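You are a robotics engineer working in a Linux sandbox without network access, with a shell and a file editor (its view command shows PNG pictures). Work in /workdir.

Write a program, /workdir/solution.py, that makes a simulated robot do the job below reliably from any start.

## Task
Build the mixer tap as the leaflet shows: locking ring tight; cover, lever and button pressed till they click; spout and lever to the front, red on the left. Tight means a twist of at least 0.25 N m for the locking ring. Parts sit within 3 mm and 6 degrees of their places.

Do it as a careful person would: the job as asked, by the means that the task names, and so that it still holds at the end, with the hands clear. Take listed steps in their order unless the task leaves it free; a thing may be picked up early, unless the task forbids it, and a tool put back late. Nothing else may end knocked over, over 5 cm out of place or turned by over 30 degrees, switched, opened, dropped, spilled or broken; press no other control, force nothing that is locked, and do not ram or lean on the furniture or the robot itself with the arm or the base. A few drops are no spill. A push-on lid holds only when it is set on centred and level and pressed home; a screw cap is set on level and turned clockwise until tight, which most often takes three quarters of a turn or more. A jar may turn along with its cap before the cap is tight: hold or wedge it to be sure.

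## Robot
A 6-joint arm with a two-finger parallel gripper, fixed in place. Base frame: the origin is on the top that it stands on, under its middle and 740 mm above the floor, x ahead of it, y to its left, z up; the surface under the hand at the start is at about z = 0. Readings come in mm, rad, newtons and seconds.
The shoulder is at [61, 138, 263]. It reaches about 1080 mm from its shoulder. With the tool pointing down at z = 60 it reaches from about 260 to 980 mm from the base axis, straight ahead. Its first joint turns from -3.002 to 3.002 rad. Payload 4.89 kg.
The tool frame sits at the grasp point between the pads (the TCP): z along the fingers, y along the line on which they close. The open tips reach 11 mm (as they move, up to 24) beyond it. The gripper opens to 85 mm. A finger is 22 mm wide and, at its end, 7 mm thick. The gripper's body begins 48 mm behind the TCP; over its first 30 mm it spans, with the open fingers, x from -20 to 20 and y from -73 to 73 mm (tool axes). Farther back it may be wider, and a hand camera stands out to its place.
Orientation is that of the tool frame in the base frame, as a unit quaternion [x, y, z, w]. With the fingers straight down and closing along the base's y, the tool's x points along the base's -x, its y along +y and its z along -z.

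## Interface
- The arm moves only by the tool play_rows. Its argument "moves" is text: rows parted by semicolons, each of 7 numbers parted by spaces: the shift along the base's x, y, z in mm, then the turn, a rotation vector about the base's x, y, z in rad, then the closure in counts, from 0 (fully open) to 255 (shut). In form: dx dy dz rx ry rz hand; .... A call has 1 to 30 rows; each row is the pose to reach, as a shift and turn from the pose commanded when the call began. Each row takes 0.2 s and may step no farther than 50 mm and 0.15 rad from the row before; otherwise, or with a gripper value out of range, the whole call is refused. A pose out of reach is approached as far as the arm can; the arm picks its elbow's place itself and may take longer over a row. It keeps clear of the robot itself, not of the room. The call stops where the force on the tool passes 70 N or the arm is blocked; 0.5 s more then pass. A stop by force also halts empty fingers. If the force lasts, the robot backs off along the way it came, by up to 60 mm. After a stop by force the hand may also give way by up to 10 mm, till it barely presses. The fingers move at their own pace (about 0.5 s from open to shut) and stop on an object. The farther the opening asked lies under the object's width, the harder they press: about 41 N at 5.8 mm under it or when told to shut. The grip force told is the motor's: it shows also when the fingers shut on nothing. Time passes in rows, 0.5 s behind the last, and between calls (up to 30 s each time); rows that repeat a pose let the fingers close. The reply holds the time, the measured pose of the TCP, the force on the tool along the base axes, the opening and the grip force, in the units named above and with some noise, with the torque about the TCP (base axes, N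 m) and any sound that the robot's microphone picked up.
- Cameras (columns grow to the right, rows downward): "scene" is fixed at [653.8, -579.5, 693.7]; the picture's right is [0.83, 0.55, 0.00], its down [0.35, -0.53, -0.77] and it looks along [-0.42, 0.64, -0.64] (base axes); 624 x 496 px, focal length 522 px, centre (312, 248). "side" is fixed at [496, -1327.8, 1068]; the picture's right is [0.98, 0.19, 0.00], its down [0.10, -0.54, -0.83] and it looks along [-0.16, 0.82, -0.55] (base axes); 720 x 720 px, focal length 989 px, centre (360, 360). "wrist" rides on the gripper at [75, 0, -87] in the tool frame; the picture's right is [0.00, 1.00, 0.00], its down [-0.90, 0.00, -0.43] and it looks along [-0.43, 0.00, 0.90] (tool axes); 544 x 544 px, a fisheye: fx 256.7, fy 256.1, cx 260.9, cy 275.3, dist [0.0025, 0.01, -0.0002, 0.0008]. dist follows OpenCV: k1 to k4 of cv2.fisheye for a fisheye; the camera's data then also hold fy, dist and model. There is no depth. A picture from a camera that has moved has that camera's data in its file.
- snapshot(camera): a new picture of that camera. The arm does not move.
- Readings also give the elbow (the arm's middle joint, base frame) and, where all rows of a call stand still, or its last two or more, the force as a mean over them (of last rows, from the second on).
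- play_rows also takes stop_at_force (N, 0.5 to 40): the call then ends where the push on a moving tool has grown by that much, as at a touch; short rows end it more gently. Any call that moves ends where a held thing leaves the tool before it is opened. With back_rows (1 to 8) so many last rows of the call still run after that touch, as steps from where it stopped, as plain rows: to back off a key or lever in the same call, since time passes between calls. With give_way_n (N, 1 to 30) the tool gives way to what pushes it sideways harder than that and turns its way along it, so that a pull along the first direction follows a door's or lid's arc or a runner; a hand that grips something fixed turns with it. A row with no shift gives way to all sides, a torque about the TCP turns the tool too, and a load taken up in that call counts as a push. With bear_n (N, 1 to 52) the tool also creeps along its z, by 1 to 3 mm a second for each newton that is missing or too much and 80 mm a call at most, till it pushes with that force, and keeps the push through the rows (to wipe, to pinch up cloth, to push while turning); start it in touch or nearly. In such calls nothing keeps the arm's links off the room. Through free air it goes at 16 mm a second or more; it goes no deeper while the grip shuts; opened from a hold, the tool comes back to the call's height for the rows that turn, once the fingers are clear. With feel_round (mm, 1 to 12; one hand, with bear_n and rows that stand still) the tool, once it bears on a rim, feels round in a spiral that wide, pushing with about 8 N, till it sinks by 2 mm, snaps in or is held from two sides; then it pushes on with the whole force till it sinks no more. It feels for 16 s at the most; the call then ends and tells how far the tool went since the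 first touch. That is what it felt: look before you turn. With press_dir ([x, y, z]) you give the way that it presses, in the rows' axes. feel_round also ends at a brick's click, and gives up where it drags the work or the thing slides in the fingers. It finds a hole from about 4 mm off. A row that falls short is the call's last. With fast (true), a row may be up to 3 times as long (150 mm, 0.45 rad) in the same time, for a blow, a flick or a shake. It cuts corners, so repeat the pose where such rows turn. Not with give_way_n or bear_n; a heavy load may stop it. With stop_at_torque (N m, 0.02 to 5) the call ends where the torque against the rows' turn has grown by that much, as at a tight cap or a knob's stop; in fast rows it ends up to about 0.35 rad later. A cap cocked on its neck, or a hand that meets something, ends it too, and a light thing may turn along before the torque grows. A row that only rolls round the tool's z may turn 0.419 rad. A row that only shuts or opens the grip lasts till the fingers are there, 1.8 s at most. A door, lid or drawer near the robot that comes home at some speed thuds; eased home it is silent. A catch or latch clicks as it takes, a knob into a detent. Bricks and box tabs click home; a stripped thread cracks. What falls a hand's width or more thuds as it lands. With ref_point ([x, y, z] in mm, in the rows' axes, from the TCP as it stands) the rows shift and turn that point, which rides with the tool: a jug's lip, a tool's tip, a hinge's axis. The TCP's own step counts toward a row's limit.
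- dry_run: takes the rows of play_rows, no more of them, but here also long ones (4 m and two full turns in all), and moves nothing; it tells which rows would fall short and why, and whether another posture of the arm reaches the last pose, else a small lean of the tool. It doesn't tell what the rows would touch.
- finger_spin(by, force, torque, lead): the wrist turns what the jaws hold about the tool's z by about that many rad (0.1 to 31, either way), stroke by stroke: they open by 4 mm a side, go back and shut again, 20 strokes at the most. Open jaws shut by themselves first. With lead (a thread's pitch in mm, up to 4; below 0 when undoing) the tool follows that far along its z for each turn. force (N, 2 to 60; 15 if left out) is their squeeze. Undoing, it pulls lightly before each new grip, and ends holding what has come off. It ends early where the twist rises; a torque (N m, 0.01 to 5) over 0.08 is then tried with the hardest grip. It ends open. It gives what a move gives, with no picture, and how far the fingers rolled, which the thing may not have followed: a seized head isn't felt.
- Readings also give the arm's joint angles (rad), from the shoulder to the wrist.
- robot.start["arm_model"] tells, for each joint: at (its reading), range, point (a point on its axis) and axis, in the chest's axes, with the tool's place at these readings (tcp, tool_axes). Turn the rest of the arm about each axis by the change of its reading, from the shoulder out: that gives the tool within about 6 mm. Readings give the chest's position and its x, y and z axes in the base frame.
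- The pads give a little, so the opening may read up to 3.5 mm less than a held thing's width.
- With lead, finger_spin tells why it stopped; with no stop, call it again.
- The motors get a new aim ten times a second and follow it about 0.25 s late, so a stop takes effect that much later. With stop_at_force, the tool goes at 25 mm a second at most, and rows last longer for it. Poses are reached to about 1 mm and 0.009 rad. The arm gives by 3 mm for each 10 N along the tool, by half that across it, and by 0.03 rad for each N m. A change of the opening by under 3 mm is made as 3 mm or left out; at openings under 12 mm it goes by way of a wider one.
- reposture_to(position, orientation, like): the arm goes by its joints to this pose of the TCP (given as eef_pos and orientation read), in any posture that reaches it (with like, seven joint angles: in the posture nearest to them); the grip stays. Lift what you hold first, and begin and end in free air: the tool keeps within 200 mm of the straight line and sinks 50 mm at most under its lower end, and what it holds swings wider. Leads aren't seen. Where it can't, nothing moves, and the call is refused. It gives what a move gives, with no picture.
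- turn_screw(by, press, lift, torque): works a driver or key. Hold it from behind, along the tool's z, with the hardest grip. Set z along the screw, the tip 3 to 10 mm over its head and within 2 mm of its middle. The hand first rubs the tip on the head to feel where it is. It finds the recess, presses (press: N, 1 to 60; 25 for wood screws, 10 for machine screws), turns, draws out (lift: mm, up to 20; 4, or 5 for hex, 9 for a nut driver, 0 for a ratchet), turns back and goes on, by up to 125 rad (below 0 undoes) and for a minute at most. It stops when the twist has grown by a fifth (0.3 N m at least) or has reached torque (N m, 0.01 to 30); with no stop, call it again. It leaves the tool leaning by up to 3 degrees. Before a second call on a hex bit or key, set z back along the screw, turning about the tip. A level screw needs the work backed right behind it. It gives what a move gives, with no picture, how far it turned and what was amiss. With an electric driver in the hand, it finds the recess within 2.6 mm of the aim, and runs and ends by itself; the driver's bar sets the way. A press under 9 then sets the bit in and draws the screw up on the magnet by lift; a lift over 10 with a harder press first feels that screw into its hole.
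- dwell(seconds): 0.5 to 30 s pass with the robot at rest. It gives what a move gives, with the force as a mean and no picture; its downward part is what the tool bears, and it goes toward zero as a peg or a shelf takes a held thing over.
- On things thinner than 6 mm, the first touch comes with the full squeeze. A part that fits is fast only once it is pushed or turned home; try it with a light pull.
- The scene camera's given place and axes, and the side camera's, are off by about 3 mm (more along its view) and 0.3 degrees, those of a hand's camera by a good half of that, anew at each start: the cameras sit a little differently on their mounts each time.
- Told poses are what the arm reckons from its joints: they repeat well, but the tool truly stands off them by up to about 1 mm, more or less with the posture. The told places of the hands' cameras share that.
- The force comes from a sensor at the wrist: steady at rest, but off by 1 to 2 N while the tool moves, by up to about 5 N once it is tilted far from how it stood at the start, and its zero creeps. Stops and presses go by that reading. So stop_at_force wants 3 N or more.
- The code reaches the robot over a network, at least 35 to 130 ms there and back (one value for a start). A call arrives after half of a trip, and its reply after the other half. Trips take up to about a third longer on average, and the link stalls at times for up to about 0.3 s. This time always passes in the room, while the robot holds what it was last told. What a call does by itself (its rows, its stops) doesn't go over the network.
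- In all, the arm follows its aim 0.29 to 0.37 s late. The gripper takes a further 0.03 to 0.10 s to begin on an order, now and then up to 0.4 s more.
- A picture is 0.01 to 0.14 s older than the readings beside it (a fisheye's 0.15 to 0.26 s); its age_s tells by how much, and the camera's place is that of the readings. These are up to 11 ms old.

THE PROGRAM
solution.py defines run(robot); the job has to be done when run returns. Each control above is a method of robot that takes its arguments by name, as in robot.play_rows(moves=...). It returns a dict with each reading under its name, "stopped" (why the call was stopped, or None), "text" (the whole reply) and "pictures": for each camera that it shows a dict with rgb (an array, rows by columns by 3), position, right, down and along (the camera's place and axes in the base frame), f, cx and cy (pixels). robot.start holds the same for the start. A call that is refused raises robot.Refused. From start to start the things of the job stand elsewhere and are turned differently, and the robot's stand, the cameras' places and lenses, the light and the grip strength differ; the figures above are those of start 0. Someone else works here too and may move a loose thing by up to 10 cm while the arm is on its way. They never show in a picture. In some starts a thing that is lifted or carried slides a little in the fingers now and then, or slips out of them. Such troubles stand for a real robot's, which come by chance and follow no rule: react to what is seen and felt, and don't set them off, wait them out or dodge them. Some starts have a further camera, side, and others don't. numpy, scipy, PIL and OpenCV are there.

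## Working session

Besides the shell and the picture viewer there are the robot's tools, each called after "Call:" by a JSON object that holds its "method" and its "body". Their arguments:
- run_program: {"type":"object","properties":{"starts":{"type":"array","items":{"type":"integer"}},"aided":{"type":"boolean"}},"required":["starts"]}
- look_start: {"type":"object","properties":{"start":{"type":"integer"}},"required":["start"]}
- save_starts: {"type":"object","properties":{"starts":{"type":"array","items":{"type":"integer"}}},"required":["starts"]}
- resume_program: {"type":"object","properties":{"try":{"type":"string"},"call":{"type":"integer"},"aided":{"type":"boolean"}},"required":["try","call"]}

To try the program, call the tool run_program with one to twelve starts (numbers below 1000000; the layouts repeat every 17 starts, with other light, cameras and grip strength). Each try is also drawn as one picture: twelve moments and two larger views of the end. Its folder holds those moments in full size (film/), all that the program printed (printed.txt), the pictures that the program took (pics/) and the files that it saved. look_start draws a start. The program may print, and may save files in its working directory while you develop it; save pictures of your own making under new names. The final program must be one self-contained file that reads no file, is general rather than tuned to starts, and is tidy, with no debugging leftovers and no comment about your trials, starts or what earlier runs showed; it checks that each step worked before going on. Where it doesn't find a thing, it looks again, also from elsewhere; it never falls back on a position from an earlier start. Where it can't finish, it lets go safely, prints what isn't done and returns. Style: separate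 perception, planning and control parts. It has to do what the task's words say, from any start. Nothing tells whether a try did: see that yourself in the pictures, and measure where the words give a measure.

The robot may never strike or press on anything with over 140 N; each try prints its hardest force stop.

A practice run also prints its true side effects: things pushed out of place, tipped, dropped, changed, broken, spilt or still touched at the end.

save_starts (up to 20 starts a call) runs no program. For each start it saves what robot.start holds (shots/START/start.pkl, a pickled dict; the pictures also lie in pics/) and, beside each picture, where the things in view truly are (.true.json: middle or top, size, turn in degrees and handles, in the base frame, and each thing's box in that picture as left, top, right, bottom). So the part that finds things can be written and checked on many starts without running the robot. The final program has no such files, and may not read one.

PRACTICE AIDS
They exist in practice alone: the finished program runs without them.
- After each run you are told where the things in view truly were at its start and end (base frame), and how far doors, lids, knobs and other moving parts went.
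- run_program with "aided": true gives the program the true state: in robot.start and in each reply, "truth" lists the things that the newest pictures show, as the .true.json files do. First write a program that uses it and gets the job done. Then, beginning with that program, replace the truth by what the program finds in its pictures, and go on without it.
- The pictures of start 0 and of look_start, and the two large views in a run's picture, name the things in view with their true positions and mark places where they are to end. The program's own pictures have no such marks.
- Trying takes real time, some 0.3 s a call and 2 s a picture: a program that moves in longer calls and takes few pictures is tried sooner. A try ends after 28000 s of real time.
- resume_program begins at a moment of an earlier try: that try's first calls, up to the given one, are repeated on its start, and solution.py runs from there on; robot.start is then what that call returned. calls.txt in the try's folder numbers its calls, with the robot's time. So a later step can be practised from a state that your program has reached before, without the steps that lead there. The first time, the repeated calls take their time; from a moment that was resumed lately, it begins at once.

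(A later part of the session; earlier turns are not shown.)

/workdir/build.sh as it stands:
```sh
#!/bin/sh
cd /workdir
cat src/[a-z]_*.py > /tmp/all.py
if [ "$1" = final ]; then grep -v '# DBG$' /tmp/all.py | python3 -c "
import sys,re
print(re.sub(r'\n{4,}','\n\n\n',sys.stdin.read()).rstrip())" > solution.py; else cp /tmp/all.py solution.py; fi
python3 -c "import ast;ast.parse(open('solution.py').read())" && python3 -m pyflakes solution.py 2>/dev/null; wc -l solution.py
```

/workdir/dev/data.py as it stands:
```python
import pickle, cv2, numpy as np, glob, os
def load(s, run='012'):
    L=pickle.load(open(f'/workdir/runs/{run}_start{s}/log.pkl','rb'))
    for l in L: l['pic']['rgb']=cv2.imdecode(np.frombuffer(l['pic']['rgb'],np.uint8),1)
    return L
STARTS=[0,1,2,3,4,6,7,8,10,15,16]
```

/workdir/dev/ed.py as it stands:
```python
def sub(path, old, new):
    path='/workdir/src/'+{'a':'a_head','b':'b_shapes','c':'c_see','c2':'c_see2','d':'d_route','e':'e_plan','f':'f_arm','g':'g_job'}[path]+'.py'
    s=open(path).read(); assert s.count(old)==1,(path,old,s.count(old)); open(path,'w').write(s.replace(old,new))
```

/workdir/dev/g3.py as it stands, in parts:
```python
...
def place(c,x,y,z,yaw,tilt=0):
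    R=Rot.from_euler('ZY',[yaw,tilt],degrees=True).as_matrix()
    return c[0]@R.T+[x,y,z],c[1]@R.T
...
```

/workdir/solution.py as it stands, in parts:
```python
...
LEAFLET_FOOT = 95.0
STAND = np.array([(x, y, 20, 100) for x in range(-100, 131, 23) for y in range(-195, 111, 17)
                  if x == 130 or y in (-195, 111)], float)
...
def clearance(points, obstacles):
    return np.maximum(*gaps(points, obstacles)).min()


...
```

```bash
cd /workdir/dev; python3 - <<'E'
from ed import sub
sub('d', '''    return (ahead > -LEAFLET_FOOT or abs(beside) > 270) and clearance(place[None] * [1, 1, 0], STAND) > 10
''', '''    on_stand = np.all(place[:2] > STAND[:, :2].min(axis=0) - 30) and np.all(place[:2] < STAND[:, :2].max(axis=0) + 30)
    return (ahead > -LEAFLET_FOOT or abs(beside) > 270) and not on_stand
''')
E
cd ..; ./build.sh final; awk 'length>120' solution.py; ./build.sh; cat dev/judge.py; cat dev/sum.py
```

```text
1834 solution.py
1884 solution.py
# judge.py RUN: lists setbacks and odd events of each try from its log
import sys,glob,re
for d in sorted(glob.glob(f'/workdir/runs/{sys.argv[1]}_start*'),key=lambda d:int(d.split('start')[1])):
    try: T=open(d+'/log.txt').read().splitlines()
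    except Exception: print(d,'no log'); continue
    out=[]; step=''
    for t in T:
        u=t.strip()
        if u.startswith('STEP'): step=u[5:9]
        elif u.startswith('Trying'): out.append('!'+u[18:])
        elif u.startswith('stand up'): out.append(step+':UP')
        elif u.startswith('search'): out.append('S')
        elif u.startswith('swing') and (float(u.split()[2])<0.55 or abs(float(u.split()[3]))>1.7): out.append(u)
        elif u.startswith('plate') and float(u.split()[1])<0.3: out.append(step+':'+u[:24])
        elif u.startswith('lowered') and float(u.split()[2])>16: out.append(step+':L'+u.split()[2])
        elif u.startswith('fast'): out.append(step+':'+u)
        elif 'out of reach' in u: out.append(step+':reach')
        elif 'passed' in u or 'blocked' in u: out.append(step+':FORCESTOP')
        if 'thud' in u or 'pop' in u or 'crack' in u: out.append(step+':'+re.search(r'heard: ([^/]*)',u)[1].strip())
    print(d.split('start')[1],' '.join(out))
import sys,re,glob
# compact digest of logs: sum.py RUN [starts...]
run=sys.argv[1]
for d in sorted(glob.glob(f'/workdir/runs/{run}_start*'),key=lambda d:int(d.split('start')[1])):
    s=d.split('start')[1]
    if len(sys.argv)>2 and s not in sys.argv[2:]: continue
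    try: T=open(d+'/log.txt').read().splitlines()
    except Exception: print('==',s,'no log'); continue
    out=[]
    for t in T:
        u=t.strip()
        if u.startswith('STEP'): out.append('\n  '+u[5:9]+':')
        elif u.startswith('hand'):
            m=re.search(r'kept (\S+) \[(.*?)\] slid (\S+) \[(.*?)\]',u); k,sl=float(m[1]),float(m[3])
            v=(m[4] if sl>k+0.06 else m[2]).replace('|','').split()
            out.append(('SLID%.2f>%.2f'%(sl,k) if sl>k+0.06 else 'k%.2f'%k)+'(%s %s %s p%s y%s)'%(v[0],v[1],v[2],v[4],v[5]))
        elif u.startswith('lowered'): out.append('L'+u.split()[-1])
        elif u.startswith('felt'): out.append('F'+u.split()[-1])
        elif u.startswith('top gap'): out.append('T'+u.split()[-1])
        elif u.startswith('pressed'): out.append('P'+u.split()[-1])
        elif u.startswith('grip') and u.split()[4]!='0': out.append('lean'+u.split()[4])
        elif u.startswith(('rolled','Trying','fast','swing','on tap')): out.append(u.replace('Trying again: the ','!!'))
        elif u.startswith('plate'):
            v=re.search(r'\[(.*?)\]',u)[1].replace('|','').split()
            if abs(float(v[0]))+abs(float(v[1]))>2.5: out.append('PLATE(%s,%s)'%(v[0],v[1]))
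        elif u.startswith('search'): out.append('S')
        elif u.startswith('stand up'): out.append('UP('+re.search(r'tilt (.*?) \[',u)[1]+')')
        elif u.startswith('spot'):
            if float(re.search(r' (\d\.\d\d) ',u)[1])<0.55: out.append('s'+re.search(r' (\d\.\d\d) ',u)[1])
            v=re.findall(r'\[(.*?)\]',u)[-1].replace('|','').split()
            if abs(float(v[0]))+abs(float(v[1]))>10: out.append('MOVED(%s,%s)'%(v[0],v[1]))
        elif 'left the tool' in u: out.append('LEFT@z'+re.search(r'\[(.*?)\]',u)[1].split()[2])
        if 'heard' in u: out.append('<'+re.search(r'heard: ([^/]*)',u)[1].strip()+'>')
    print('==',s,' '.join(out))
```

Call:
{"method": "run_program", "body": {"starts": [84,85,86,87,88,89,90,91,92,93,94,95]}}

```text
start 84: the program ran to its end; ended at 482 s after 270 calls; force stops 0; side effects: none; picture: runs/053_start84/film.png
truly, at the start (base frame, mm): slip ring middle [226.0, 396.0, 19.0], turned -83.0 degrees; swivel spout middle [322.0, 282.0, 35.0], turned -83.0 degrees; ceramic cartridge middle [372.0, 405.0, 44.0], turned 92.0 degrees; locking ring middle [234.0, -193.0, 21.0], turned 112.0 degrees; dome cover middle [234.0, -311.0, 23.0], turned 151.0 degrees; tap lever middle [372.0, -240.0, 30.0], turned 111.0 degrees; index button middle [319.0, -108.0, 16.0], turned -101.0 degrees; lever board middle [314.0, -210.0, 11.0], turned -90.0 degrees; leaflet middle [551.0, 64.0, 133.0], turned -91.0 degrees
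truly, at the end (base frame, mm): slip ring middle [353.0, 80.0, 39.0], turned -131.0 degrees; swivel spout middle [302.0, 80.0, 70.0], turned -91.0 degrees; ceramic cartridge middle [352.0, 80.0, 111.0], turned -91.0 degrees; locking ring middle [353.0, 80.0, 108.0], turned 157.0 degrees; dome cover middle [353.0, 80.0, 111.0], turned -122.0 degrees; tap lever middle [313.0, 80.0, 153.0], turned -90.0 degrees; index button middle [353.0, 80.0, 160.0], turned -89.0 degrees; tap body middle [330.0, 80.0, 53.0], turned -91.0 degrees; leaflet middle [551.0, 64.0, 133.0], turned -91.0 degrees; spout board middle [292.0, 339.0, 19.0], turned -83.0 degrees; lever board middle [314.0, -210.0, 11.0], turned -90.0 degrees
The tap is built.

start 85: the program ran to its end; ended at 546 s after 299 calls; force stops 0; side effects: none; picture: runs/053_start85/film.png
truly, at the start (base frame, mm): slip ring middle [-10.0, 345.0, 19.0], turned -57.0 degrees; swivel spout middle [127.0, 284.0, 35.0], turned -57.0 degrees; ceramic cartridge middle [121.0, 391.0, 44.0], turned -152.0 degrees; locking ring middle [457.0, 8.0, 21.0], turned -79.0 degrees; dome cover middle [387.0, -81.0, 23.0], turned -77.0 degrees; tap lever middle [584.0, -108.0, 30.0], turned 29.0 degrees; index button middle [526.0, -187.0, 16.0], turned 54.0 degrees; spout board middle [76.0, 322.0, 19.0], turned -57.0 degrees; leaflet middle [417.0, 368.0, 133.0], turned -46.0 degrees; tap body middle [319.0, 149.0, 53.0], turned -45.0 degrees
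truly, at the end (base frame, mm): slip ring middle [334.0, 165.0, 39.0], turned -90.0 degrees; swivel spout middle [298.0, 130.0, 70.0], turned -46.0 degrees; ceramic cartridge middle [334.0, 164.0, 111.0], turned -45.0 degrees; locking ring middle [334.0, 165.0, 108.0], turned -45.0 degrees; dome cover middle [334.0, 165.0, 111.0], turned 13.0 degrees; tap lever middle [306.0, 137.0, 153.0], turned -45.0 degrees; index button middle [335.0, 165.0, 160.0], turned -46.0 degrees; tap body middle [318.0, 149.0, 53.0], turned -45.0 degrees; leaflet middle [417.0, 368.0, 133.0], turned -46.0 degrees; lever board middle [513.0, -60.0, 11.0], turned -45.0 degrees; spout board middle [75.0, 322.0, 19.0], turned -58.0 degrees
The tap is built.

start 86: the program ran to its end; ended at 488 s after 297 calls; force stops 0; side effects: none; picture: runs/053_start86/film.png
truly, at the start (base frame, mm): slip ring middle [214.0, 236.0, 19.0], turned -79.0 degrees; swivel spout middle [318.0, 128.0, 35.0], turned -79.0 degrees; ceramic cartridge middle [383.0, 235.0, 44.0], turned -178.0 degrees; locking ring middle [211.0, -307.0, 21.0], turned 67.0 degrees; dome cover middle [242.0, -429.0, 23.0], turned -97.0 degrees; tap lever middle [366.0, -468.0, 30.0], turned -54.0 degrees; index button middle [241.0, -507.0, 16.0], turned -102.0 degrees; lever board middle [303.0, -425.0, 11.0], turned -97.0 degrees; tap body middle [331.0, -120.0, 53.0], turned -90.0 degrees
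truly, at the end (base frame, mm): slip ring middle [354.0, -120.0, 39.0], turned -117.0 degrees; swivel spout middle [302.0, -119.0, 70.0], turned -91.0 degrees; ceramic cartridge middle [352.0, -120.0, 111.0], turned -90.0 degrees; dome cover middle [353.0, -120.0, 111.0], turned -5.0 degrees; tap lever middle [313.0, -120.0, 153.0], turned -90.0 degrees; index button middle [353.0, -120.0, 160.0], turned -86.0 degrees; tap body middle [331.0, -120.0, 53.0], turned -90.0 degrees; leaflet middle [561.0, -82.0, 133.0], turned -90.0 degrees; spout board middle [285.0, 183.0, 19.0], turned -79.0 degrees; lever board middle [303.0, -425.0, 11.0], turned -97.0 degrees
Trying again: the slip ring was not lifted.
The tap is built.

start 87: the program ran to its end; ended at 506 s after 305 calls; force stops 0; side effects: none; picture: runs/053_start87/film.png
truly, at the start (base frame, mm): slip ring middle [227.0, 401.0, 19.0], turned -88.0 degrees; swivel spout middle [315.0, 280.0, 35.0], turned -88.0 degrees; ceramic cartridge middle [313.0, 342.0, 44.0], turned -160.0 degrees; locking ring middle [326.0, -96.0, 21.0], turned 51.0 degrees; dome cover middle [422.0, -276.0, 23.0], turned -34.0 degrees; tap lever middle [368.0, -178.0, 30.0], turned 93.0 degrees; index button middle [253.0, -308.0, 16.0], turned -6.0 degrees; spout board middle [289.0, 339.0, 19.0], turned -88.0 degrees; leaflet middle [561.0, 84.0, 133.0], turned -92.0 degrees
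truly, at the end (base frame, mm): slip ring middle [353.0, 81.0, 39.0], turned -136.0 degrees; swivel spout middle [302.0, 81.0, 70.0], turned -91.0 degrees; ceramic cartridge middle [352.0, 80.0, 111.0], turned -90.0 degrees; locking ring middle [353.0, 80.0, 108.0], turned 75.0 degrees; dome cover middle [353.0, 80.0, 111.0], turned -52.0 degrees; tap lever middle [314.0, 80.0, 153.0], turned -90.0 degrees; index button middle [354.0, 80.0, 160.0], turned -90.0 degrees; tap body middle [331.0, 80.0, 53.0], turned -90.0 degrees; leaflet middle [561.0, 84.0, 133.0], turned -92.0 degrees; spout board middle [289.0, 339.0, 19.0], turned -88.0 degrees; lever board middle [323.0, -206.0, 11.0], turned -90.0 degrees
Trying again: the fingers did not close on the cover.
The tap is built.

start 88: the program ran to its end; ended at 724 s after 425 calls; force stops 0; side effects: none; picture: runs/053_start88/film.png
truly, at the start (base frame, mm): slip ring middle [-10.0, 363.0, 19.0], turned -54.0 degrees; swivel spout middle [130.0, 310.0, 35.0], turned -54.0 degrees; ceramic cartridge middle [107.0, 387.0, 44.0], turned 105.0 degrees; locking ring middle [452.0, 57.0, 21.0], turned -39.0 degrees; dome cover middle [400.0, -72.0, 23.0], turned -169.0 degrees; tap lever middle [575.0, -20.0, 30.0], turned 82.0 degrees; index button middle [395.0, 34.0, 16.0], turned -10.0 degrees; leaflet middle [440.0, 341.0, 133.0], turned -45.0 degrees; spout board middle [77.0, 345.0, 19.0], turned -54.0 degrees; tap body middle [283.0, 184.0, 53.0], turned -45.0 degrees
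truly, at the end (base frame, mm): slip ring middle [299.0, 200.0, 39.0], turned -90.0 degrees; swivel spout middle [262.0, 164.0, 70.0], turned -46.0 degrees; ceramic cartridge middle [297.0, 199.0, 111.0], turned -45.0 degrees; locking ring middle [298.0, 200.0, 108.0], turned -11.0 degrees; dome cover middle [298.0, 200.0, 111.0], turned -94.0 degrees; tap lever middle [270.0, 171.0, 153.0], turned -45.0 degrees; index button middle [408.0, -18.0, 17.0], turned 16.0 degrees; lever board middle [477.0, -25.0, 11.0], turned -45.0 degrees; tap body middle [282.0, 184.0, 53.0], turned -46.0 degrees; leaflet middle [440.0, 341.0, 133.0], turned -45.0 degrees
Trying again: the fingers met something beside the button.
Trying again: the fingers met something beside the button.
Trying again: the fingers met something beside the button.
Trying again: the fingers met something beside the button.
Trying again: the fingers met something beside the button.
Trying again: the fingers met something beside the button.
Trying again: the fingers met something beside the button.
Trying again: the fingers met something beside the button.
Trying again: the fingers met something beside the button.
Trying again: the fingers met something beside the button.
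Trying again: the fingers met something beside the button.
Trying again: the fingers met something beside the button.
Stopped: the button could not be fitted. Not done: button.

start 89: the program ran to its end; ended at 586 s after 302 calls; force stops 0; side effects: none; picture: runs/053_start89/film.png
truly, at the start (base frame, mm): slip ring middle [2.0, 315.0, 19.0], turned -58.0 degrees; swivel spout middle [139.0, 252.0, 35.0], turned -58.0 degrees; ceramic cartridge middle [85.0, 418.0, 44.0], turned 39.0 degrees; locking ring middle [468.0, -17.0, 21.0], turned -162.0 degrees; dome cover middle [520.0, -137.0, 23.0], turned 43.0 degrees; tap lever middle [637.0, -101.0, 30.0], turned 100.0 degrees; index button middle [385.0, -54.0, 16.0], turned -103.0 degrees; leaflet middle [468.0, 313.0, 133.0], turned -44.0 degrees
truly, at the end (base frame, mm): slip ring middle [335.0, 165.0, 39.0], turned -89.0 degrees; swivel spout middle [298.0, 129.0, 70.0], turned -46.0 degrees; ceramic cartridge middle [334.0, 164.0, 111.0], turned -45.0 degrees; locking ring middle [334.0, 165.0, 108.0], turned -111.0 degrees; dome cover middle [334.0, 165.0, 111.0], turned 121.0 degrees; tap lever middle [307.0, 137.0, 153.0], turned -45.0 degrees; index button middle [335.0, 165.0, 160.0], turned -45.0 degrees; tap body middle [318.0, 149.0, 53.0], turned -45.0 degrees; leaflet middle [468.0, 313.0, 133.0], turned -44.0 degrees; spout board middle [88.0, 291.0, 19.0], turned -58.0 degrees; lever board middle [501.0, -69.0, 11.0], turned -50.0 degrees
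Trying again: the lever was not lifted.
Trying again: the lever was not lifted.
The tap is built.

start 90: the program ran to its end; ended at 487 s after 254 calls; force stops 0; side effects: none; picture: runs/053_start90/film.png
truly, at the start (base frame, mm): slip ring middle [214.0, 328.0, 19.0], turned -101.0 degrees; swivel spout middle [270.0, 188.0, 35.0], turned -101.0 degrees; ceramic cartridge middle [343.0, 247.0, 44.0], turned 175.0 degrees; locking ring middle [346.0, -258.0, 21.0], turned -86.0 degrees; dome cover middle [255.0, -411.0, 23.0], turned -14.0 degrees; tap lever middle [385.0, -347.0, 30.0], turned 104.0 degrees; index button middle [394.0, -270.0, 16.0], turned 93.0 degrees; lever board middle [296.0, -331.0, 11.0], turned -86.0 degrees
truly, at the end (base frame, mm): slip ring middle [351.0, -21.0, 39.0], turned -158.0 degrees; swivel spout middle [299.0, -17.0, 70.0], turned -95.0 degrees; ceramic cartridge middle [348.0, -21.0, 111.0], turned -93.0 degrees; locking ring middle [350.0, -21.0, 108.0], turned -58.0 degrees; dome cover middle [350.0, -21.0, 111.0], turned 67.0 degrees; tap lever middle [310.0, -18.0, 153.0], turned -93.0 degrees; index button middle [350.0, -21.0, 160.0], turned -93.0 degrees; tap body middle [328.0, -19.0, 53.0], turned -94.0 degrees; leaflet middle [552.0, 0.0, 133.0], turned -90.0 degrees; spout board middle [259.0, 252.0, 19.0], turned -102.0 degrees; lever board middle [296.0, -331.0, 11.0], turned -86.0 degrees
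The tap is built.

start 91: the program ran to its end; ended at 643 s after 400 calls; force stops 0; side effects: none; picture: runs/053_start91/film.png
truly, at the start (base frame, mm): slip ring middle [848.0, -214.0, 19.0], turned -168.0 degrees; swivel spout middle [744.0, -322.0, 35.0], turned -167.0 degrees; ceramic cartridge middle [820.0, -290.0, 44.0], turned -68.0 degrees; locking ring middle [304.0, -221.0, 21.0], turned -137.0 degrees; dome cover middle [257.0, -389.0, 23.0], turned -74.0 degrees; tap lever middle [134.0, -322.0, 30.0], turned -23.0 degrees; index button middle [238.0, -214.0, 16.0], turned 77.0 degrees; tap body middle [480.0, -330.0, 53.0], turned -180.0 degrees; spout board middle [798.0, -287.0, 19.0], turned -168.0 degrees; leaflet middle [479.0, -558.0, 133.0], turned -180.0 degrees
truly, at the end (base frame, mm): slip ring middle [504.0, -348.0, 39.0], turned 154.0 degrees; swivel spout middle [509.0, -297.0, 70.0], turned 174.0 degrees; ceramic cartridge middle [505.0, -346.0, 111.0], turned 176.0 degrees; locking ring middle [504.0, -347.0, 108.0], turned 173.0 degrees; dome cover middle [504.0, -347.0, 111.0], turned -95.0 degrees; tap lever middle [508.0, -308.0, 153.0], turned 176.0 degrees; index button middle [504.0, -348.0, 160.0], turned 176.0 degrees; tap body middle [506.0, -325.0, 53.0], turned 176.0 degrees; leaflet middle [479.0, -558.0, 133.0], turned -180.0 degrees; spout board middle [798.0, -287.0, 19.0], turned -168.0 degrees; lever board middle [195.0, -320.0, 11.0], turned -180.0 degrees
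Trying again: the arm was stopped on its way.
Trying again: the fingers met something beside the button.
Trying again: the arm was stopped on its way.
The tap is built.

start 92: the program ran to its end; ended at 457 s after 256 calls; force stops 0; side effects: none; picture: runs/053_start92/film.png
truly, at the start (base frame, mm): slip ring middle [223.0, 462.0, 19.0], turned -113.0 degrees; swivel spout middle [251.0, 315.0, 35.0], turned -113.0 degrees; ceramic cartridge middle [356.0, 343.0, 44.0], turned -36.0 degrees; locking ring middle [354.0, -147.0, 21.0], turned -86.0 degrees; dome cover middle [234.0, -233.0, 23.0], turned 69.0 degrees; tap lever middle [364.0, -296.0, 30.0], turned 88.0 degrees; index button middle [299.0, -171.0, 16.0], turned 160.0 degrees; leaflet middle [558.0, 38.0, 133.0], turned -92.0 degrees; lever board middle [304.0, -244.0, 11.0], turned -95.0 degrees; tap body middle [331.0, 80.0, 53.0], turned -90.0 degrees
truly, at the end (base frame, mm): slip ring middle [353.0, 80.0, 39.0], turned -177.0 degrees; swivel spout middle [302.0, 81.0, 70.0], turned -92.0 degrees; ceramic cartridge middle [352.0, 80.0, 111.0], turned -89.0 degrees; locking ring middle [353.0, 80.0, 108.0], turned -74.0 degrees; dome cover middle [353.0, 80.0, 111.0], turned 142.0 degrees; tap lever middle [313.0, 80.0, 153.0], turned -90.0 degrees; index button middle [353.0, 80.0, 160.0], turned -90.0 degrees; tap body middle [330.0, 80.0, 53.0], turned -90.0 degrees; leaflet middle [558.0, 38.0, 133.0], turned -92.0 degrees; spout board middle [253.0, 379.0, 19.0], turned -113.0 degrees; lever board middle [304.0, -244.0, 11.0], turned -95.0 degrees
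The tap is built.

start 93: the program ran to its end; ended at 471 s after 274 calls; force stops 0; side effects: none; picture: runs/053_start93/film.png
truly, at the start (base frame, mm): slip ring middle [832.0, -217.0, 19.0], turned 167.0 degrees; swivel spout middle [692.0, -269.0, 35.0], turned 167.0 degrees; ceramic cartridge middle [845.0, -301.0, 44.0], turned 88.0 degrees; locking ring middle [148.0, -253.0, 21.0], turned -10.0 degrees; dome cover middle [236.0, -256.0, 23.0], turned 20.0 degrees; tap lever middle [118.0, -347.0, 30.0], turned 97.0 degrees; index button middle [210.0, -323.0, 16.0], turned -116.0 degrees; spout board middle [755.0, -261.0, 19.0], turned 167.0 degrees; tap body middle [480.0, -331.0, 53.0], turned -180.0 degrees
truly, at the end (base frame, mm): slip ring middle [480.0, -354.0, 39.0], turned 116.0 degrees; swivel spout middle [480.0, -302.0, 70.0], turned 179.0 degrees; ceramic cartridge middle [479.0, -352.0, 111.0], turned 180.0 degrees; locking ring middle [480.0, -353.0, 108.0], turned -40.0 degrees; dome cover middle [480.0, -353.0, 111.0], turned 7.0 degrees; tap lever middle [480.0, -313.0, 153.0], turned 179.0 degrees; index button middle [479.0, -353.0, 160.0], turned 180.0 degrees; tap body middle [480.0, -331.0, 53.0], turned 180.0 degrees; leaflet middle [449.0, -536.0, 133.0], turned -177.0 degrees; spout board middle [755.0, -260.0, 19.0], turned 167.0 degrees; lever board middle [198.0, -284.0, 11.0], turned -176.0 degrees
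The tap is built.

start 94: the program ran to its end; ended at 494 s after 287 calls; force stops 0; side effects: none; picture: runs/053_start94/film.png
truly, at the start (base frame, mm): slip ring middle [231.0, 856.0, 19.0], turned -104.0 degrees; swivel spout middle [281.0, 714.0, 35.0], turned -104.0 degrees; ceramic cartridge middle [227.0, 794.0, 44.0], turned -13.0 degrees; locking ring middle [389.0, 302.0, 21.0], turned 99.0 degrees; dome cover middle [397.0, 90.0, 23.0], turned 17.0 degrees; tap lever middle [316.0, 103.0, 30.0], turned -2.0 degrees; index button middle [405.0, 180.0, 16.0], turned 143.0 degrees; lever board middle [309.0, 200.0, 11.0], turned -92.0 degrees; leaflet middle [554.0, 481.0, 133.0], turned -89.0 degrees
truly, at the end (base frame, mm): slip ring middle [354.0, 480.0, 39.0], turned 163.0 degrees; swivel spout middle [303.0, 481.0, 70.0], turned -91.0 degrees; ceramic cartridge middle [352.0, 480.0, 111.0], turned -90.0 degrees; locking ring middle [353.0, 480.0, 108.0], turned 69.0 degrees; dome cover middle [353.0, 480.0, 111.0], turned 20.0 degrees; tap lever middle [314.0, 479.0, 153.0], turned -89.0 degrees; index button middle [354.0, 480.0, 160.0], turned -91.0 degrees; tap body middle [331.0, 480.0, 53.0], turned -90.0 degrees; leaflet middle [554.0, 481.0, 133.0], turned -89.0 degrees; lever board middle [309.0, 200.0, 11.0], turned -92.0 degrees; spout board middle [273.0, 779.0, 19.0], turned -104.0 degrees
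Trying again: the cartridge was not lifted.
The tap is built.

start 95: the program ran to its end; ended at 498 s after 256 calls; force stops 0; side effects: none; picture: runs/053_start95/film.png
truly, at the start (base frame, mm): slip ring middle [240.0, 418.0, 19.0], turned -104.0 degrees; swivel spout middle [291.0, 277.0, 35.0], turned -104.0 degrees; ceramic cartridge middle [358.0, 343.0, 44.0], turned 136.0 degrees; locking ring middle [322.0, -114.0, 21.0], turned 2.0 degrees; dome cover middle [407.0, -217.0, 23.0], turned -1.0 degrees; tap lever middle [379.0, -324.0, 30.0], turned 58.0 degrees; index button middle [321.0, -235.0, 16.0], turned 152.0 degrees; leaflet middle [551.0, 82.0, 133.0], turned -90.0 degrees; tap body middle [331.0, 80.0, 53.0], turned -90.0 degrees; lever board middle [299.0, -201.0, 11.0], turned -93.0 degrees
truly, at the end (base frame, mm): slip ring middle [353.0, 79.0, 39.0], turned -152.0 degrees; swivel spout middle [302.0, 80.0, 70.0], turned -91.0 degrees; ceramic cartridge middle [352.0, 79.0, 111.0], turned -90.0 degrees; locking ring middle [353.0, 80.0, 108.0], turned 32.0 degrees; dome cover middle [353.0, 80.0, 111.0], turned -20.0 degrees; tap lever middle [313.0, 79.0, 153.0], turned -89.0 degrees; index button middle [353.0, 79.0, 160.0], turned -91.0 degrees; tap body middle [330.0, 80.0, 53.0], turned -90.0 degrees; leaflet middle [551.0, 82.0, 133.0], turned -90.0 degrees; spout board middle [283.0, 341.0, 19.0], turned -104.0 degrees; lever board middle [299.0, -201.0, 11.0], turned -93.0 degrees
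The tap is built.
```

```bash
cd /workdir; python3 dev/judge.py 053; python3 dev/sum.py 053 88 91 86 | cut -c1-900; ls runs/053_start88
```

```text
84 
85 S leve:UP S
86 !slip ring was not lifted. S swing button 0.87 2.4
87 !fingers did not close on the cover. swing button 0.89 4.7
88 leve:plate 0.29 [-0.5 -0.2 0. S S butt:UP !fingers met something beside the button. butt:UP !fingers met something beside the button. butt:UP !fingers met something beside the button. butt:UP !fingers met something beside the button. butt:UP !fingers met something beside the button. butt:UP !fingers met something beside the button. butt:UP !fingers met something beside the button. butt:UP !fingers met something beside the button. butt:UP !fingers met something beside the button. butt:UP !fingers met something beside the button. butt:UP !fingers met something beside the button. butt:UP !fingers met something beside the button.
89 !lever was not lifted. S !lever was not lifted. S
90 
91 S butt:thud !arm was stopped on its way. S butt:UP !fingers met something beside the button. butt:UP butt:FORCESTOP !arm was stopped on its way. butt:UP butt:FORCESTOP S butt:UP S
92 
93 cove:L23.4
94 !cartridge was not lifted. S cove:L23.7
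95 cart:L26.9 leve:plate 0.28 [0.2 -0.1 0.0
== 86 
  slip: LEFT@z83.9 !!slip ring was not lifted. 
  slip: S lean11 k0.68(0.3 0.4 0.1 p-0.2 y-0.3) L-0.1 
  spou: k0.60(-0.2 -0.7 -0.1 p-0.2 y-0.7) L1.0 T0.1 swing spout 0.81 -0.1 
  cart: s0.47 k0.54(0.3 0.3 0.3 p-0.1 y-0.0) L-0.3 T-0.1 
  lock: k0.69(0.6 0.0 0.6 p0.1 y-0.0) L-0.1 rolled 17.4 True T-0.1 
  cove: k0.60(1.2 -0.0 1.2 p0.0 y-0.0) L-0.1 T0.6 <snap> LEFT@z149.3 P1 
  leve: k0.71(0.2 -0.2 0.2 p-0.1 y-0.1) L13.8 <snap> F-1.4 
  butt: k0.76(-0.0 0.1 -0.1 p-0.1 y-4.8) <snap> L-0.3 swing spout 0.77 -1.1 swing button 0.87 2.4
== 88 
  slip: k0.67(-0.2 -0.3 -0.2 p-0.1 y-0.0) L0.6 
  spou: k0.71(0.3 0.3 0.2 p0.1 y0.7) L0.2 T0.0 swing spout 0.81 1.0 
  cart: s0.53 k0.52(-0.3 -0.8 -0.1 p-0.2 y0.0) L0.2 T-0.5 
  lock: k0.73(0.5 -0.8 0.5 p0.1 y-0.1) L-0.1 rolled 17.5 True T-0.3 
  cove: k0.69(1.0 -0.9 0.9 p0.0 y0.0) L-0.5 T0.2 <snap> LEFT@z148.8 P1 
  leve: k0.73(-0.7 -1.1 -0.8 p0.0 y0.1) L14.4 F1.4 T0.9 <snap> P1 
  butt: s0.00 S S UP(90 -> 16) !!fingers met something beside the button. 
  butt: UP(89 -> 24) !!fingers met something beside the button. 
  butt: s0.54 s0.50 UP(92 -> 30) !!fingers met something beside the button. 
  butt: s0.52 s0.48 UP(91 -> 36) !!fingers met something beside the button. 
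  butt: UP(92 -> 16) !!fingers met something beside the button. 
  butt: UP(90 -> 30) !!fingers met something beside the button. 
  butt: UP(89 -> 8) !!fingers met something beside the button. 
  butt: UP(90 -> 36) !!fingers met something beside the button. 
  butt: UP(90 -> 8) !!fingers met something beside the button. 
  butt: UP(90 -> 36) !!fingers met something beside the button. 
  butt: UP(91 -> 24) !!fingers met something beside the button. 
  butt: UP(91 -> 36) !!fingers met something beside the button.
== 91 
  slip: SLID0.68>0.61(-0.2 0.9 0.7 p-4.0 y-0.1) L-0.2 
  spou: k0.74(0.7 -0.4 0.7 p0.1 y0.2) L1.3 T0.6 swing spout 0.78 0.4 
  cart: k0.60(-0.0 1.0 0.1 p-0.1 y-0.1) L-0.1 T-0.2 
  lock: k0.71(0.2 0.2 0.2 p0.1 y0.0) L0.3 rolled 16.8 True T0.1 
  cove: s0.00 MOVED(-10.0,-2.9) S k0.76(0.0 0.4 0.1 p0.1 y0.0) L0.0 T0.2 <snap> LEFT@z149.4 P1 
  leve: k0.73(-0.1 0.7 0.0 p-0.2 y-0.7) L0.7 T1.1 <snap> P1 
  butt: lean11 LEFT@z149.5 <thud> !!arm was stopped on its way. 
  butt: S UP(178 -> 112) !!fingers met something beside the button. 
  butt: UP(177 -> 115) !!arm was stopped on its way. 
  butt: UP(177 -> 116) S UP(57 -> 0) S s0.44 PLATE(5.3,-24.3) k0.76(-0.5 0.6 -0.4 p-0.0 y-0.2) k0.76(0.4 -0.2 0.3 p-0.0 y-0.3) <snap> L-1.3 swing spout 0.76 -1.7 swing button 0.90 -0.8
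calls.txt
film
film.png
log.pkl
log.txt
pics
printed.txt
solution.py
```

```bash
cd /workdir; grep -n 'STEP button' runs/053_start88/log.txt | head -3; awk '/STEP button/{n++} n>=1&&n<=2' runs/053_start88/log.txt | cut -c1-210 | head -70
```

```text
261:STEP button
295:STEP button
309:STEP button
STEP button
      t410 [466.6  11.   92.4] F[-0.1  0.5  0.4] w85.2 
      picture
      t413 [398.9  36.3  92.8] F[1.2 0.  0.3] w85.2 
      picture
   spot button 0.87 [394.7  33.1  23.5] tilt 0.5 [0.92, 0.87] [0.0 -0.5 1.0 | 0.1 0.6 0.3]
   grip yaw 0 lean 0 room 72.3
      t416 [395.1  33.1  89.5] F[ 0.2  0.4 -0.1] w85.2 
      picture
   above 0.87 last 0.14 [394.7  33.1  23.3] tilt 0.9 [0.0 -0.0 -0.1 | 0.3 0.4 -0.1]
      t420 [466.3  10.7  93.5] F[ 0.2 -0.2 -0.3] w85.2 
      picture
      t422 [399.5  35.2  92.9] F[ 1.3 -0.4 -0.2] w85.2 
      picture
   spot button 0.00 [394.6  31.8   5.3] tilt 52.7 [0.4, 0.0] [-4.4 0.6 -14.5 | 27.8 -53.3 -94.4]
      t429 [466.5  10.8 249.5] F[ 0.4  0.  -0.2] w85.2 
      picture
   search button [395.  33.  23.] []
      t433 [466.6  11.1 190.2] F[ 0.1 -0.5  0. ] w85.2 
      picture
   search button [395.  33.  23.] [([408, -18, 16], 169, 0.35), ([522, -164, 17], 69, 0.3)]
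      t441 [475.6 -49.5  86.1] F[0.8 0.2 0.5] w85.2 
      picture
      t444 [412.5 -15.7  86.1] F[ 0.9  0.  -0.1] w85.2 
      picture
   spot button 0.62 [407.6 -17.1  16.9] tilt 90.2 [0.68, 0.62] [-1.7 7.9 8.8 | 88.8 -54.1 89.9]
      t450 [533.6 -74.2 250. ] F[ 0.1  0.1 -0.5] w85.2 
      picture
   stand up: pick lean 11 put lean 63 tilt 90 -> 16 [-3.  -0.  19.2  1. ]
      t454 [405.4  -9.6  79.4] F[ 0.6 -0.6 -0.4] w35.6 
      t457 [405.8  -9.8  43.6] F[ 0.4 -0.7  1.1] w35.6 stopped in row 15: FORCE; 's line, as far along as the tool got
Trying again: the fingers met something beside the button.
      t459 [405.8  -9.8  43.6] F[ 0.3 -0.8 -0.2] w47.6 
      t460 [405.3  -9.7  77.4] F[ 0.  -0.5 -0.8] w47.6 
STEP button
      t463 [475.7 -48.3  87. ] F[ 0.   0.2 -0.7] w85.2 
      picture
      t465 [412.6 -15.7  86.8] F[ 0.9 -0.7 -0.2] w85.2 
      picture
   spot button 0.56 [407.6 -16.9  16.9] tilt 89.3 [0.68, 0.56] [-0.1 0.2 0.1 | -1.8 9.2 0.4]
      t471 [534.3 -74.8 250.2] F[-0.1 -0.2 -0.9] w85.2 
      picture
   stand up: pick lean 0 put lean 65 tilt 89 -> 24 [-3.  -0.  16.2  1. ]
      t475 [406.1 -12.9  77.7] F[1.  0.1 0.3] w36.0 
      t479 [406.2 -13.1  42.6] F[1.4 0.8 1.2] w36.0 stopped in row 14: FORCE; 's line, as far along as the tool got
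Trying again: the fingers met something beside the button.
      t480 [406.2 -13.1  42.5] F[0.9 0.2 0.2] w48.0 
      t481 [406.2 -13.   75.6] F[ 0.5  0.  -0.5] w48.0 
```

View /workdir/runs/053_start88/film.png

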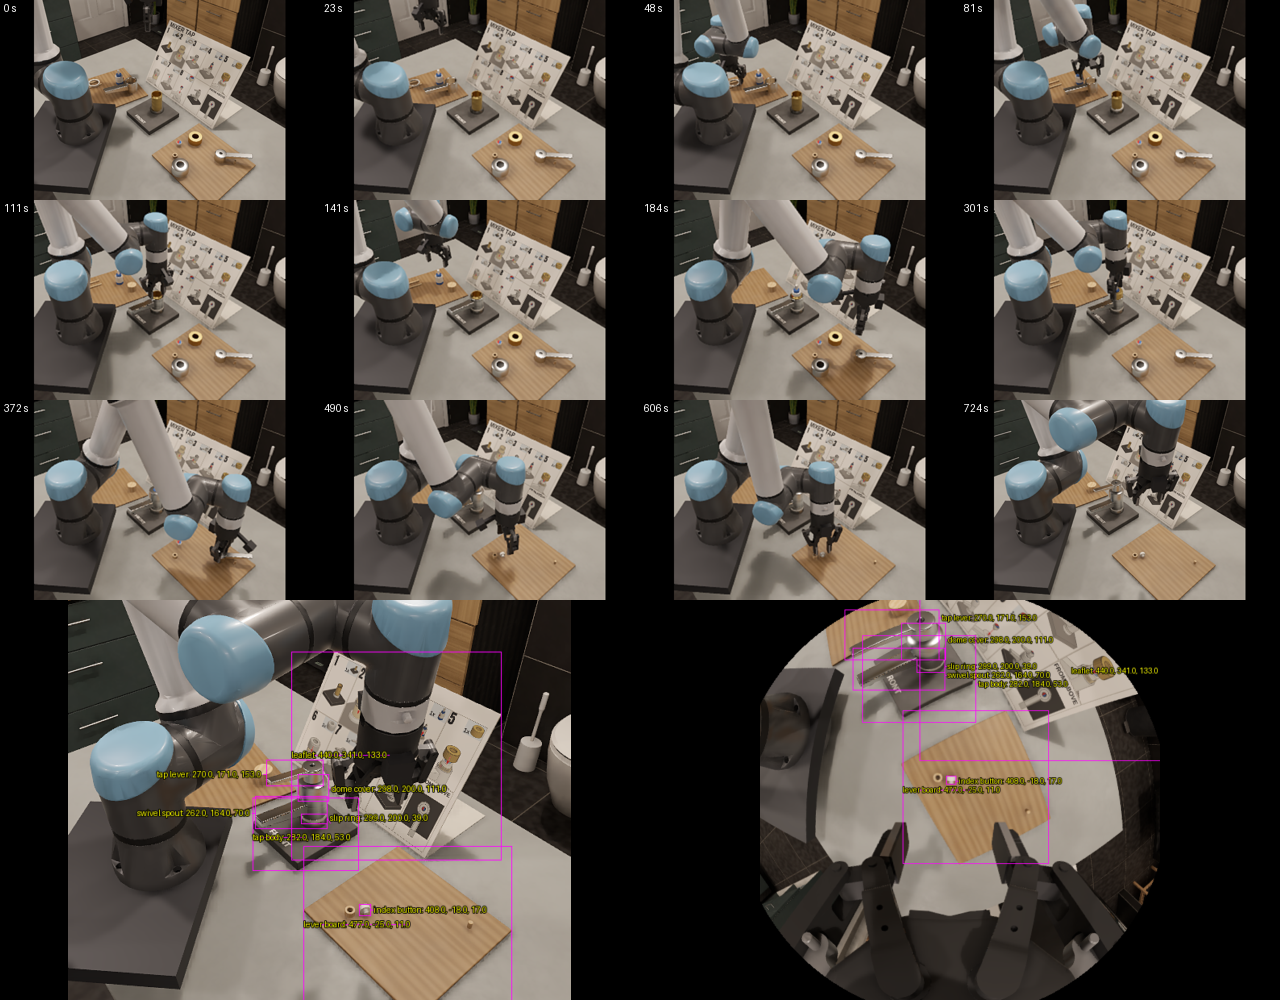

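```bash
cd /workdir; ls runs/053_start88/pics | tail -8; cat dev/lib.py; awk '/STEP button/{n++} n>=3' runs/053_start88/log.txt | grep -E 'stand up|FORCE|spot' | cut -c1-150 | head -40
```

```text
448_wrist.json
448_wrist.png
456_wrist.json
456_wrist.png
459_wrist.json
459_wrist.png
462_wrist.json
462_wrist.png
import sys,glob
exec(''.join(open(f).read() for f in sorted(glob.glob('/workdir/src/[abc]_*.py'))))
from data import *
from cam import tile
TN={'tap body':(BODY,22.5),'slip ring':(SLIP_RING,0),'swivel spout':(SPOUT,51),'ceramic cartridge':(CARTRIDGE,1.5),'locking ring':(LOCKING_RING,0),'dome cover':(COVER,0),'tap lever':(LEVER,40),'index button':(BUTTON,0)}
def true_pose(T,n):
    t=T[n];sh,off=TN[n];f=np.radians(t['yaw']-90)
    return upright(np.array(t['centre'])*[1,1,0]-unit(f)*off,f)@(shifted(sh.rests[0],UP*8) if sh is not BODY else np.eye(4))
def overlay(view,shape,pose,half=None,k=4,feat=None):
    P,_,sh=view.facing(pose[None],shape.edges if feat is None else feat);u=view.project(P)[sh]
    c=(u.max(0)+u.min(0))/2; half=half or int(np.ptp(u,axis=0).max()/2+12); k=400/(2*half)
    u0=c-half
    M=np.array([[k,0,-k*u0[0]],[0,k,-k*u0[1]]],float)
    im=cv2.warpAffine(np.clip(view.image*165,0,255).astype(np.uint8),M,(400,400),flags=cv2.INTER_CUBIC)
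    for q in (u-u0)*k:
        if np.all(np.abs(q)<5000): cv2.circle(im,(int(round(q[0]*8)),int(round(q[1]*8))),10,(255,0,255),-1,cv2.LINE_AA,3)
    return im
   spot button 0.54 [407.5 -16.8  16.9] tilt 89.0 [0.7, 0.54] [-0.0 0.1 0.1 | -0.8 3.5 0.2]
   spot button 0.50 [409.1 -16.8  13.8] tilt 92.5 [0.5, 0.51, 0.3] [1.4 0.1 -3.4 | -0.8 -8.4 0.7]
   stand up: pick lean 0 put lean 62 tilt 92 -> 30 [-3.   0.  16.2  1. ]
      t510 [408.1 -12.9  42.4] F[ 0.5 -0.5  1.4] w36.0 stopped in row 13: FORCE; 's line, as far along as the tool got
   spot button 0.52 [407.6 -17.   17.3] tilt 90.2 [0.69, 0.52] [-1.3 -0.2 3.8 | -0.5 9.7 -1.9]
   spot button 0.48 [407.6 -17.1  15.6] tilt 91.1 [0.67, 0.48, 0.47] [-1.4 -0.3 1.9 | 1.2 0.8 -1.4]
   stand up: pick lean 11 put lean 67 tilt 91 -> 36 [ 6.  -0.  21.2  1. ]
      t542 [410.6 -25.8  41.9] F[0.6 0.  1.4] w35.6 stopped in row 16: FORCE; 's line, as far along as the tool got
   spot button 0.57 [407.5 -17.2  16.8] tilt 92.1 [0.67, 0.57] [-0.1 -0.1 1.2 | -0.3 -2.8 0.5]
   stand up: pick lean 11 put lean 65 tilt 92 -> 16 [-6.   0.  21.2  1. ]
      t564 [404.5  -6.9  42.9] F[0.2 0.7 0.9] w36.0 stopped in row 16: FORCE; 's line, as far along as the tool got
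   spot button 0.56 [407.5 -17.1  16.8] tilt 90.5 [0.71, 0.56] [0.0 0.1 0.2 | 2.4 -2.3 0.1]
   stand up: pick lean 0 put lean 60 tilt 90 -> 30 [ 6.  -0.  21.2  1. ]
      t585 [409.6 -22.4  42.7] F[0.3 0.1 0.6] w35.6 stopped in row 16: FORCE; 's line, as far along as the tool got
   spot button 0.60 [407.4 -16.9  16.6] tilt 89.5 [0.68, 0.6] [-0.1 0.3 -0.1 | -0.5 5.1 -0.2]
   stand up: pick lean 11 put lean 70 tilt 89 -> 8 [-6.  -0.  21.2  1. ]
      t606 [404.8  -6.1  42.7] F[0.4 0.4 1.6] w36.0 stopped in row 15: FORCE; 's line, as far along as the tool got
   spot button 0.61 [407.7 -17.1  16.6] tilt 90.1 [0.71, 0.61] [0.2 -0.3 -0.1 | -0.4 -0.8 0.7]
   stand up: pick lean 11 put lean 66 tilt 90 -> 36 [ 0.  -0.  21.2  1. ]
      t628 [409.2 -19.7  42.9] F[0.3 0.2 1.6] w35.6 stopped in row 16: FORCE; 's line, as far along as the tool got
   spot button 0.56 [407.6 -17.   15.9] tilt 90.3 [0.69, 0.56] [-0.1 0.1 -0.7 | 0.5 -2.5 -0.2]
   stand up: pick lean 11 put lean 71 tilt 90 -> 8 [-6.  -0.  21.2  1. ]
      t650 [404.6  -6.5  43. ] F[0.1 0.3 1. ] w36.0 stopped in row 15: FORCE; 's line, as far along as the tool got
   spot button 0.57 [407.5 -17.   16.9] tilt 90.3 [0.68, 0.57] [-0.1 -0.0 1.0 | -0.4 1.7 0.2]
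   stand up: pick lean 11 put lean 66 tilt 90 -> 36 [ 6.   0.  21.2  1. ]
      t672 [410.6 -25.2  41.7] F[ 0.8 -0.2  1.3] w36.0 stopped in row 16: FORCE; 's line, as far along as the tool got
   spot button 0.56 [407.7 -17.   16.6] tilt 90.9 [0.7, 0.56] [0.3 -0.0 -0.3 | -0.6 -0.4 -0.6]
   stand up: pick lean 0 put lean 67 tilt 91 -> 24 [-3.  -0.  21.2  1. ]
      t694 [407.1 -13.5  42.8] F[0.5 0.1 1.2] w36.0 stopped in row 16: FORCE; 's line, as far along as the tool got
   spot button 0.59 [407.8 -17.1  16.2] tilt 91.2 [0.66, 0.59] [-0.0 -0.1 -0.5 | -0.8 1.7 0.9]
   stand up: pick lean 11 put lean 67 tilt 91 -> 36 [ 6.   0.  21.2  1. ]
      t717 [410.3 -25.6  41.9] F[1.  0.2 0.8] w36.0 stopped in row 16: FORCE; 's line, as far along as the tool got
```

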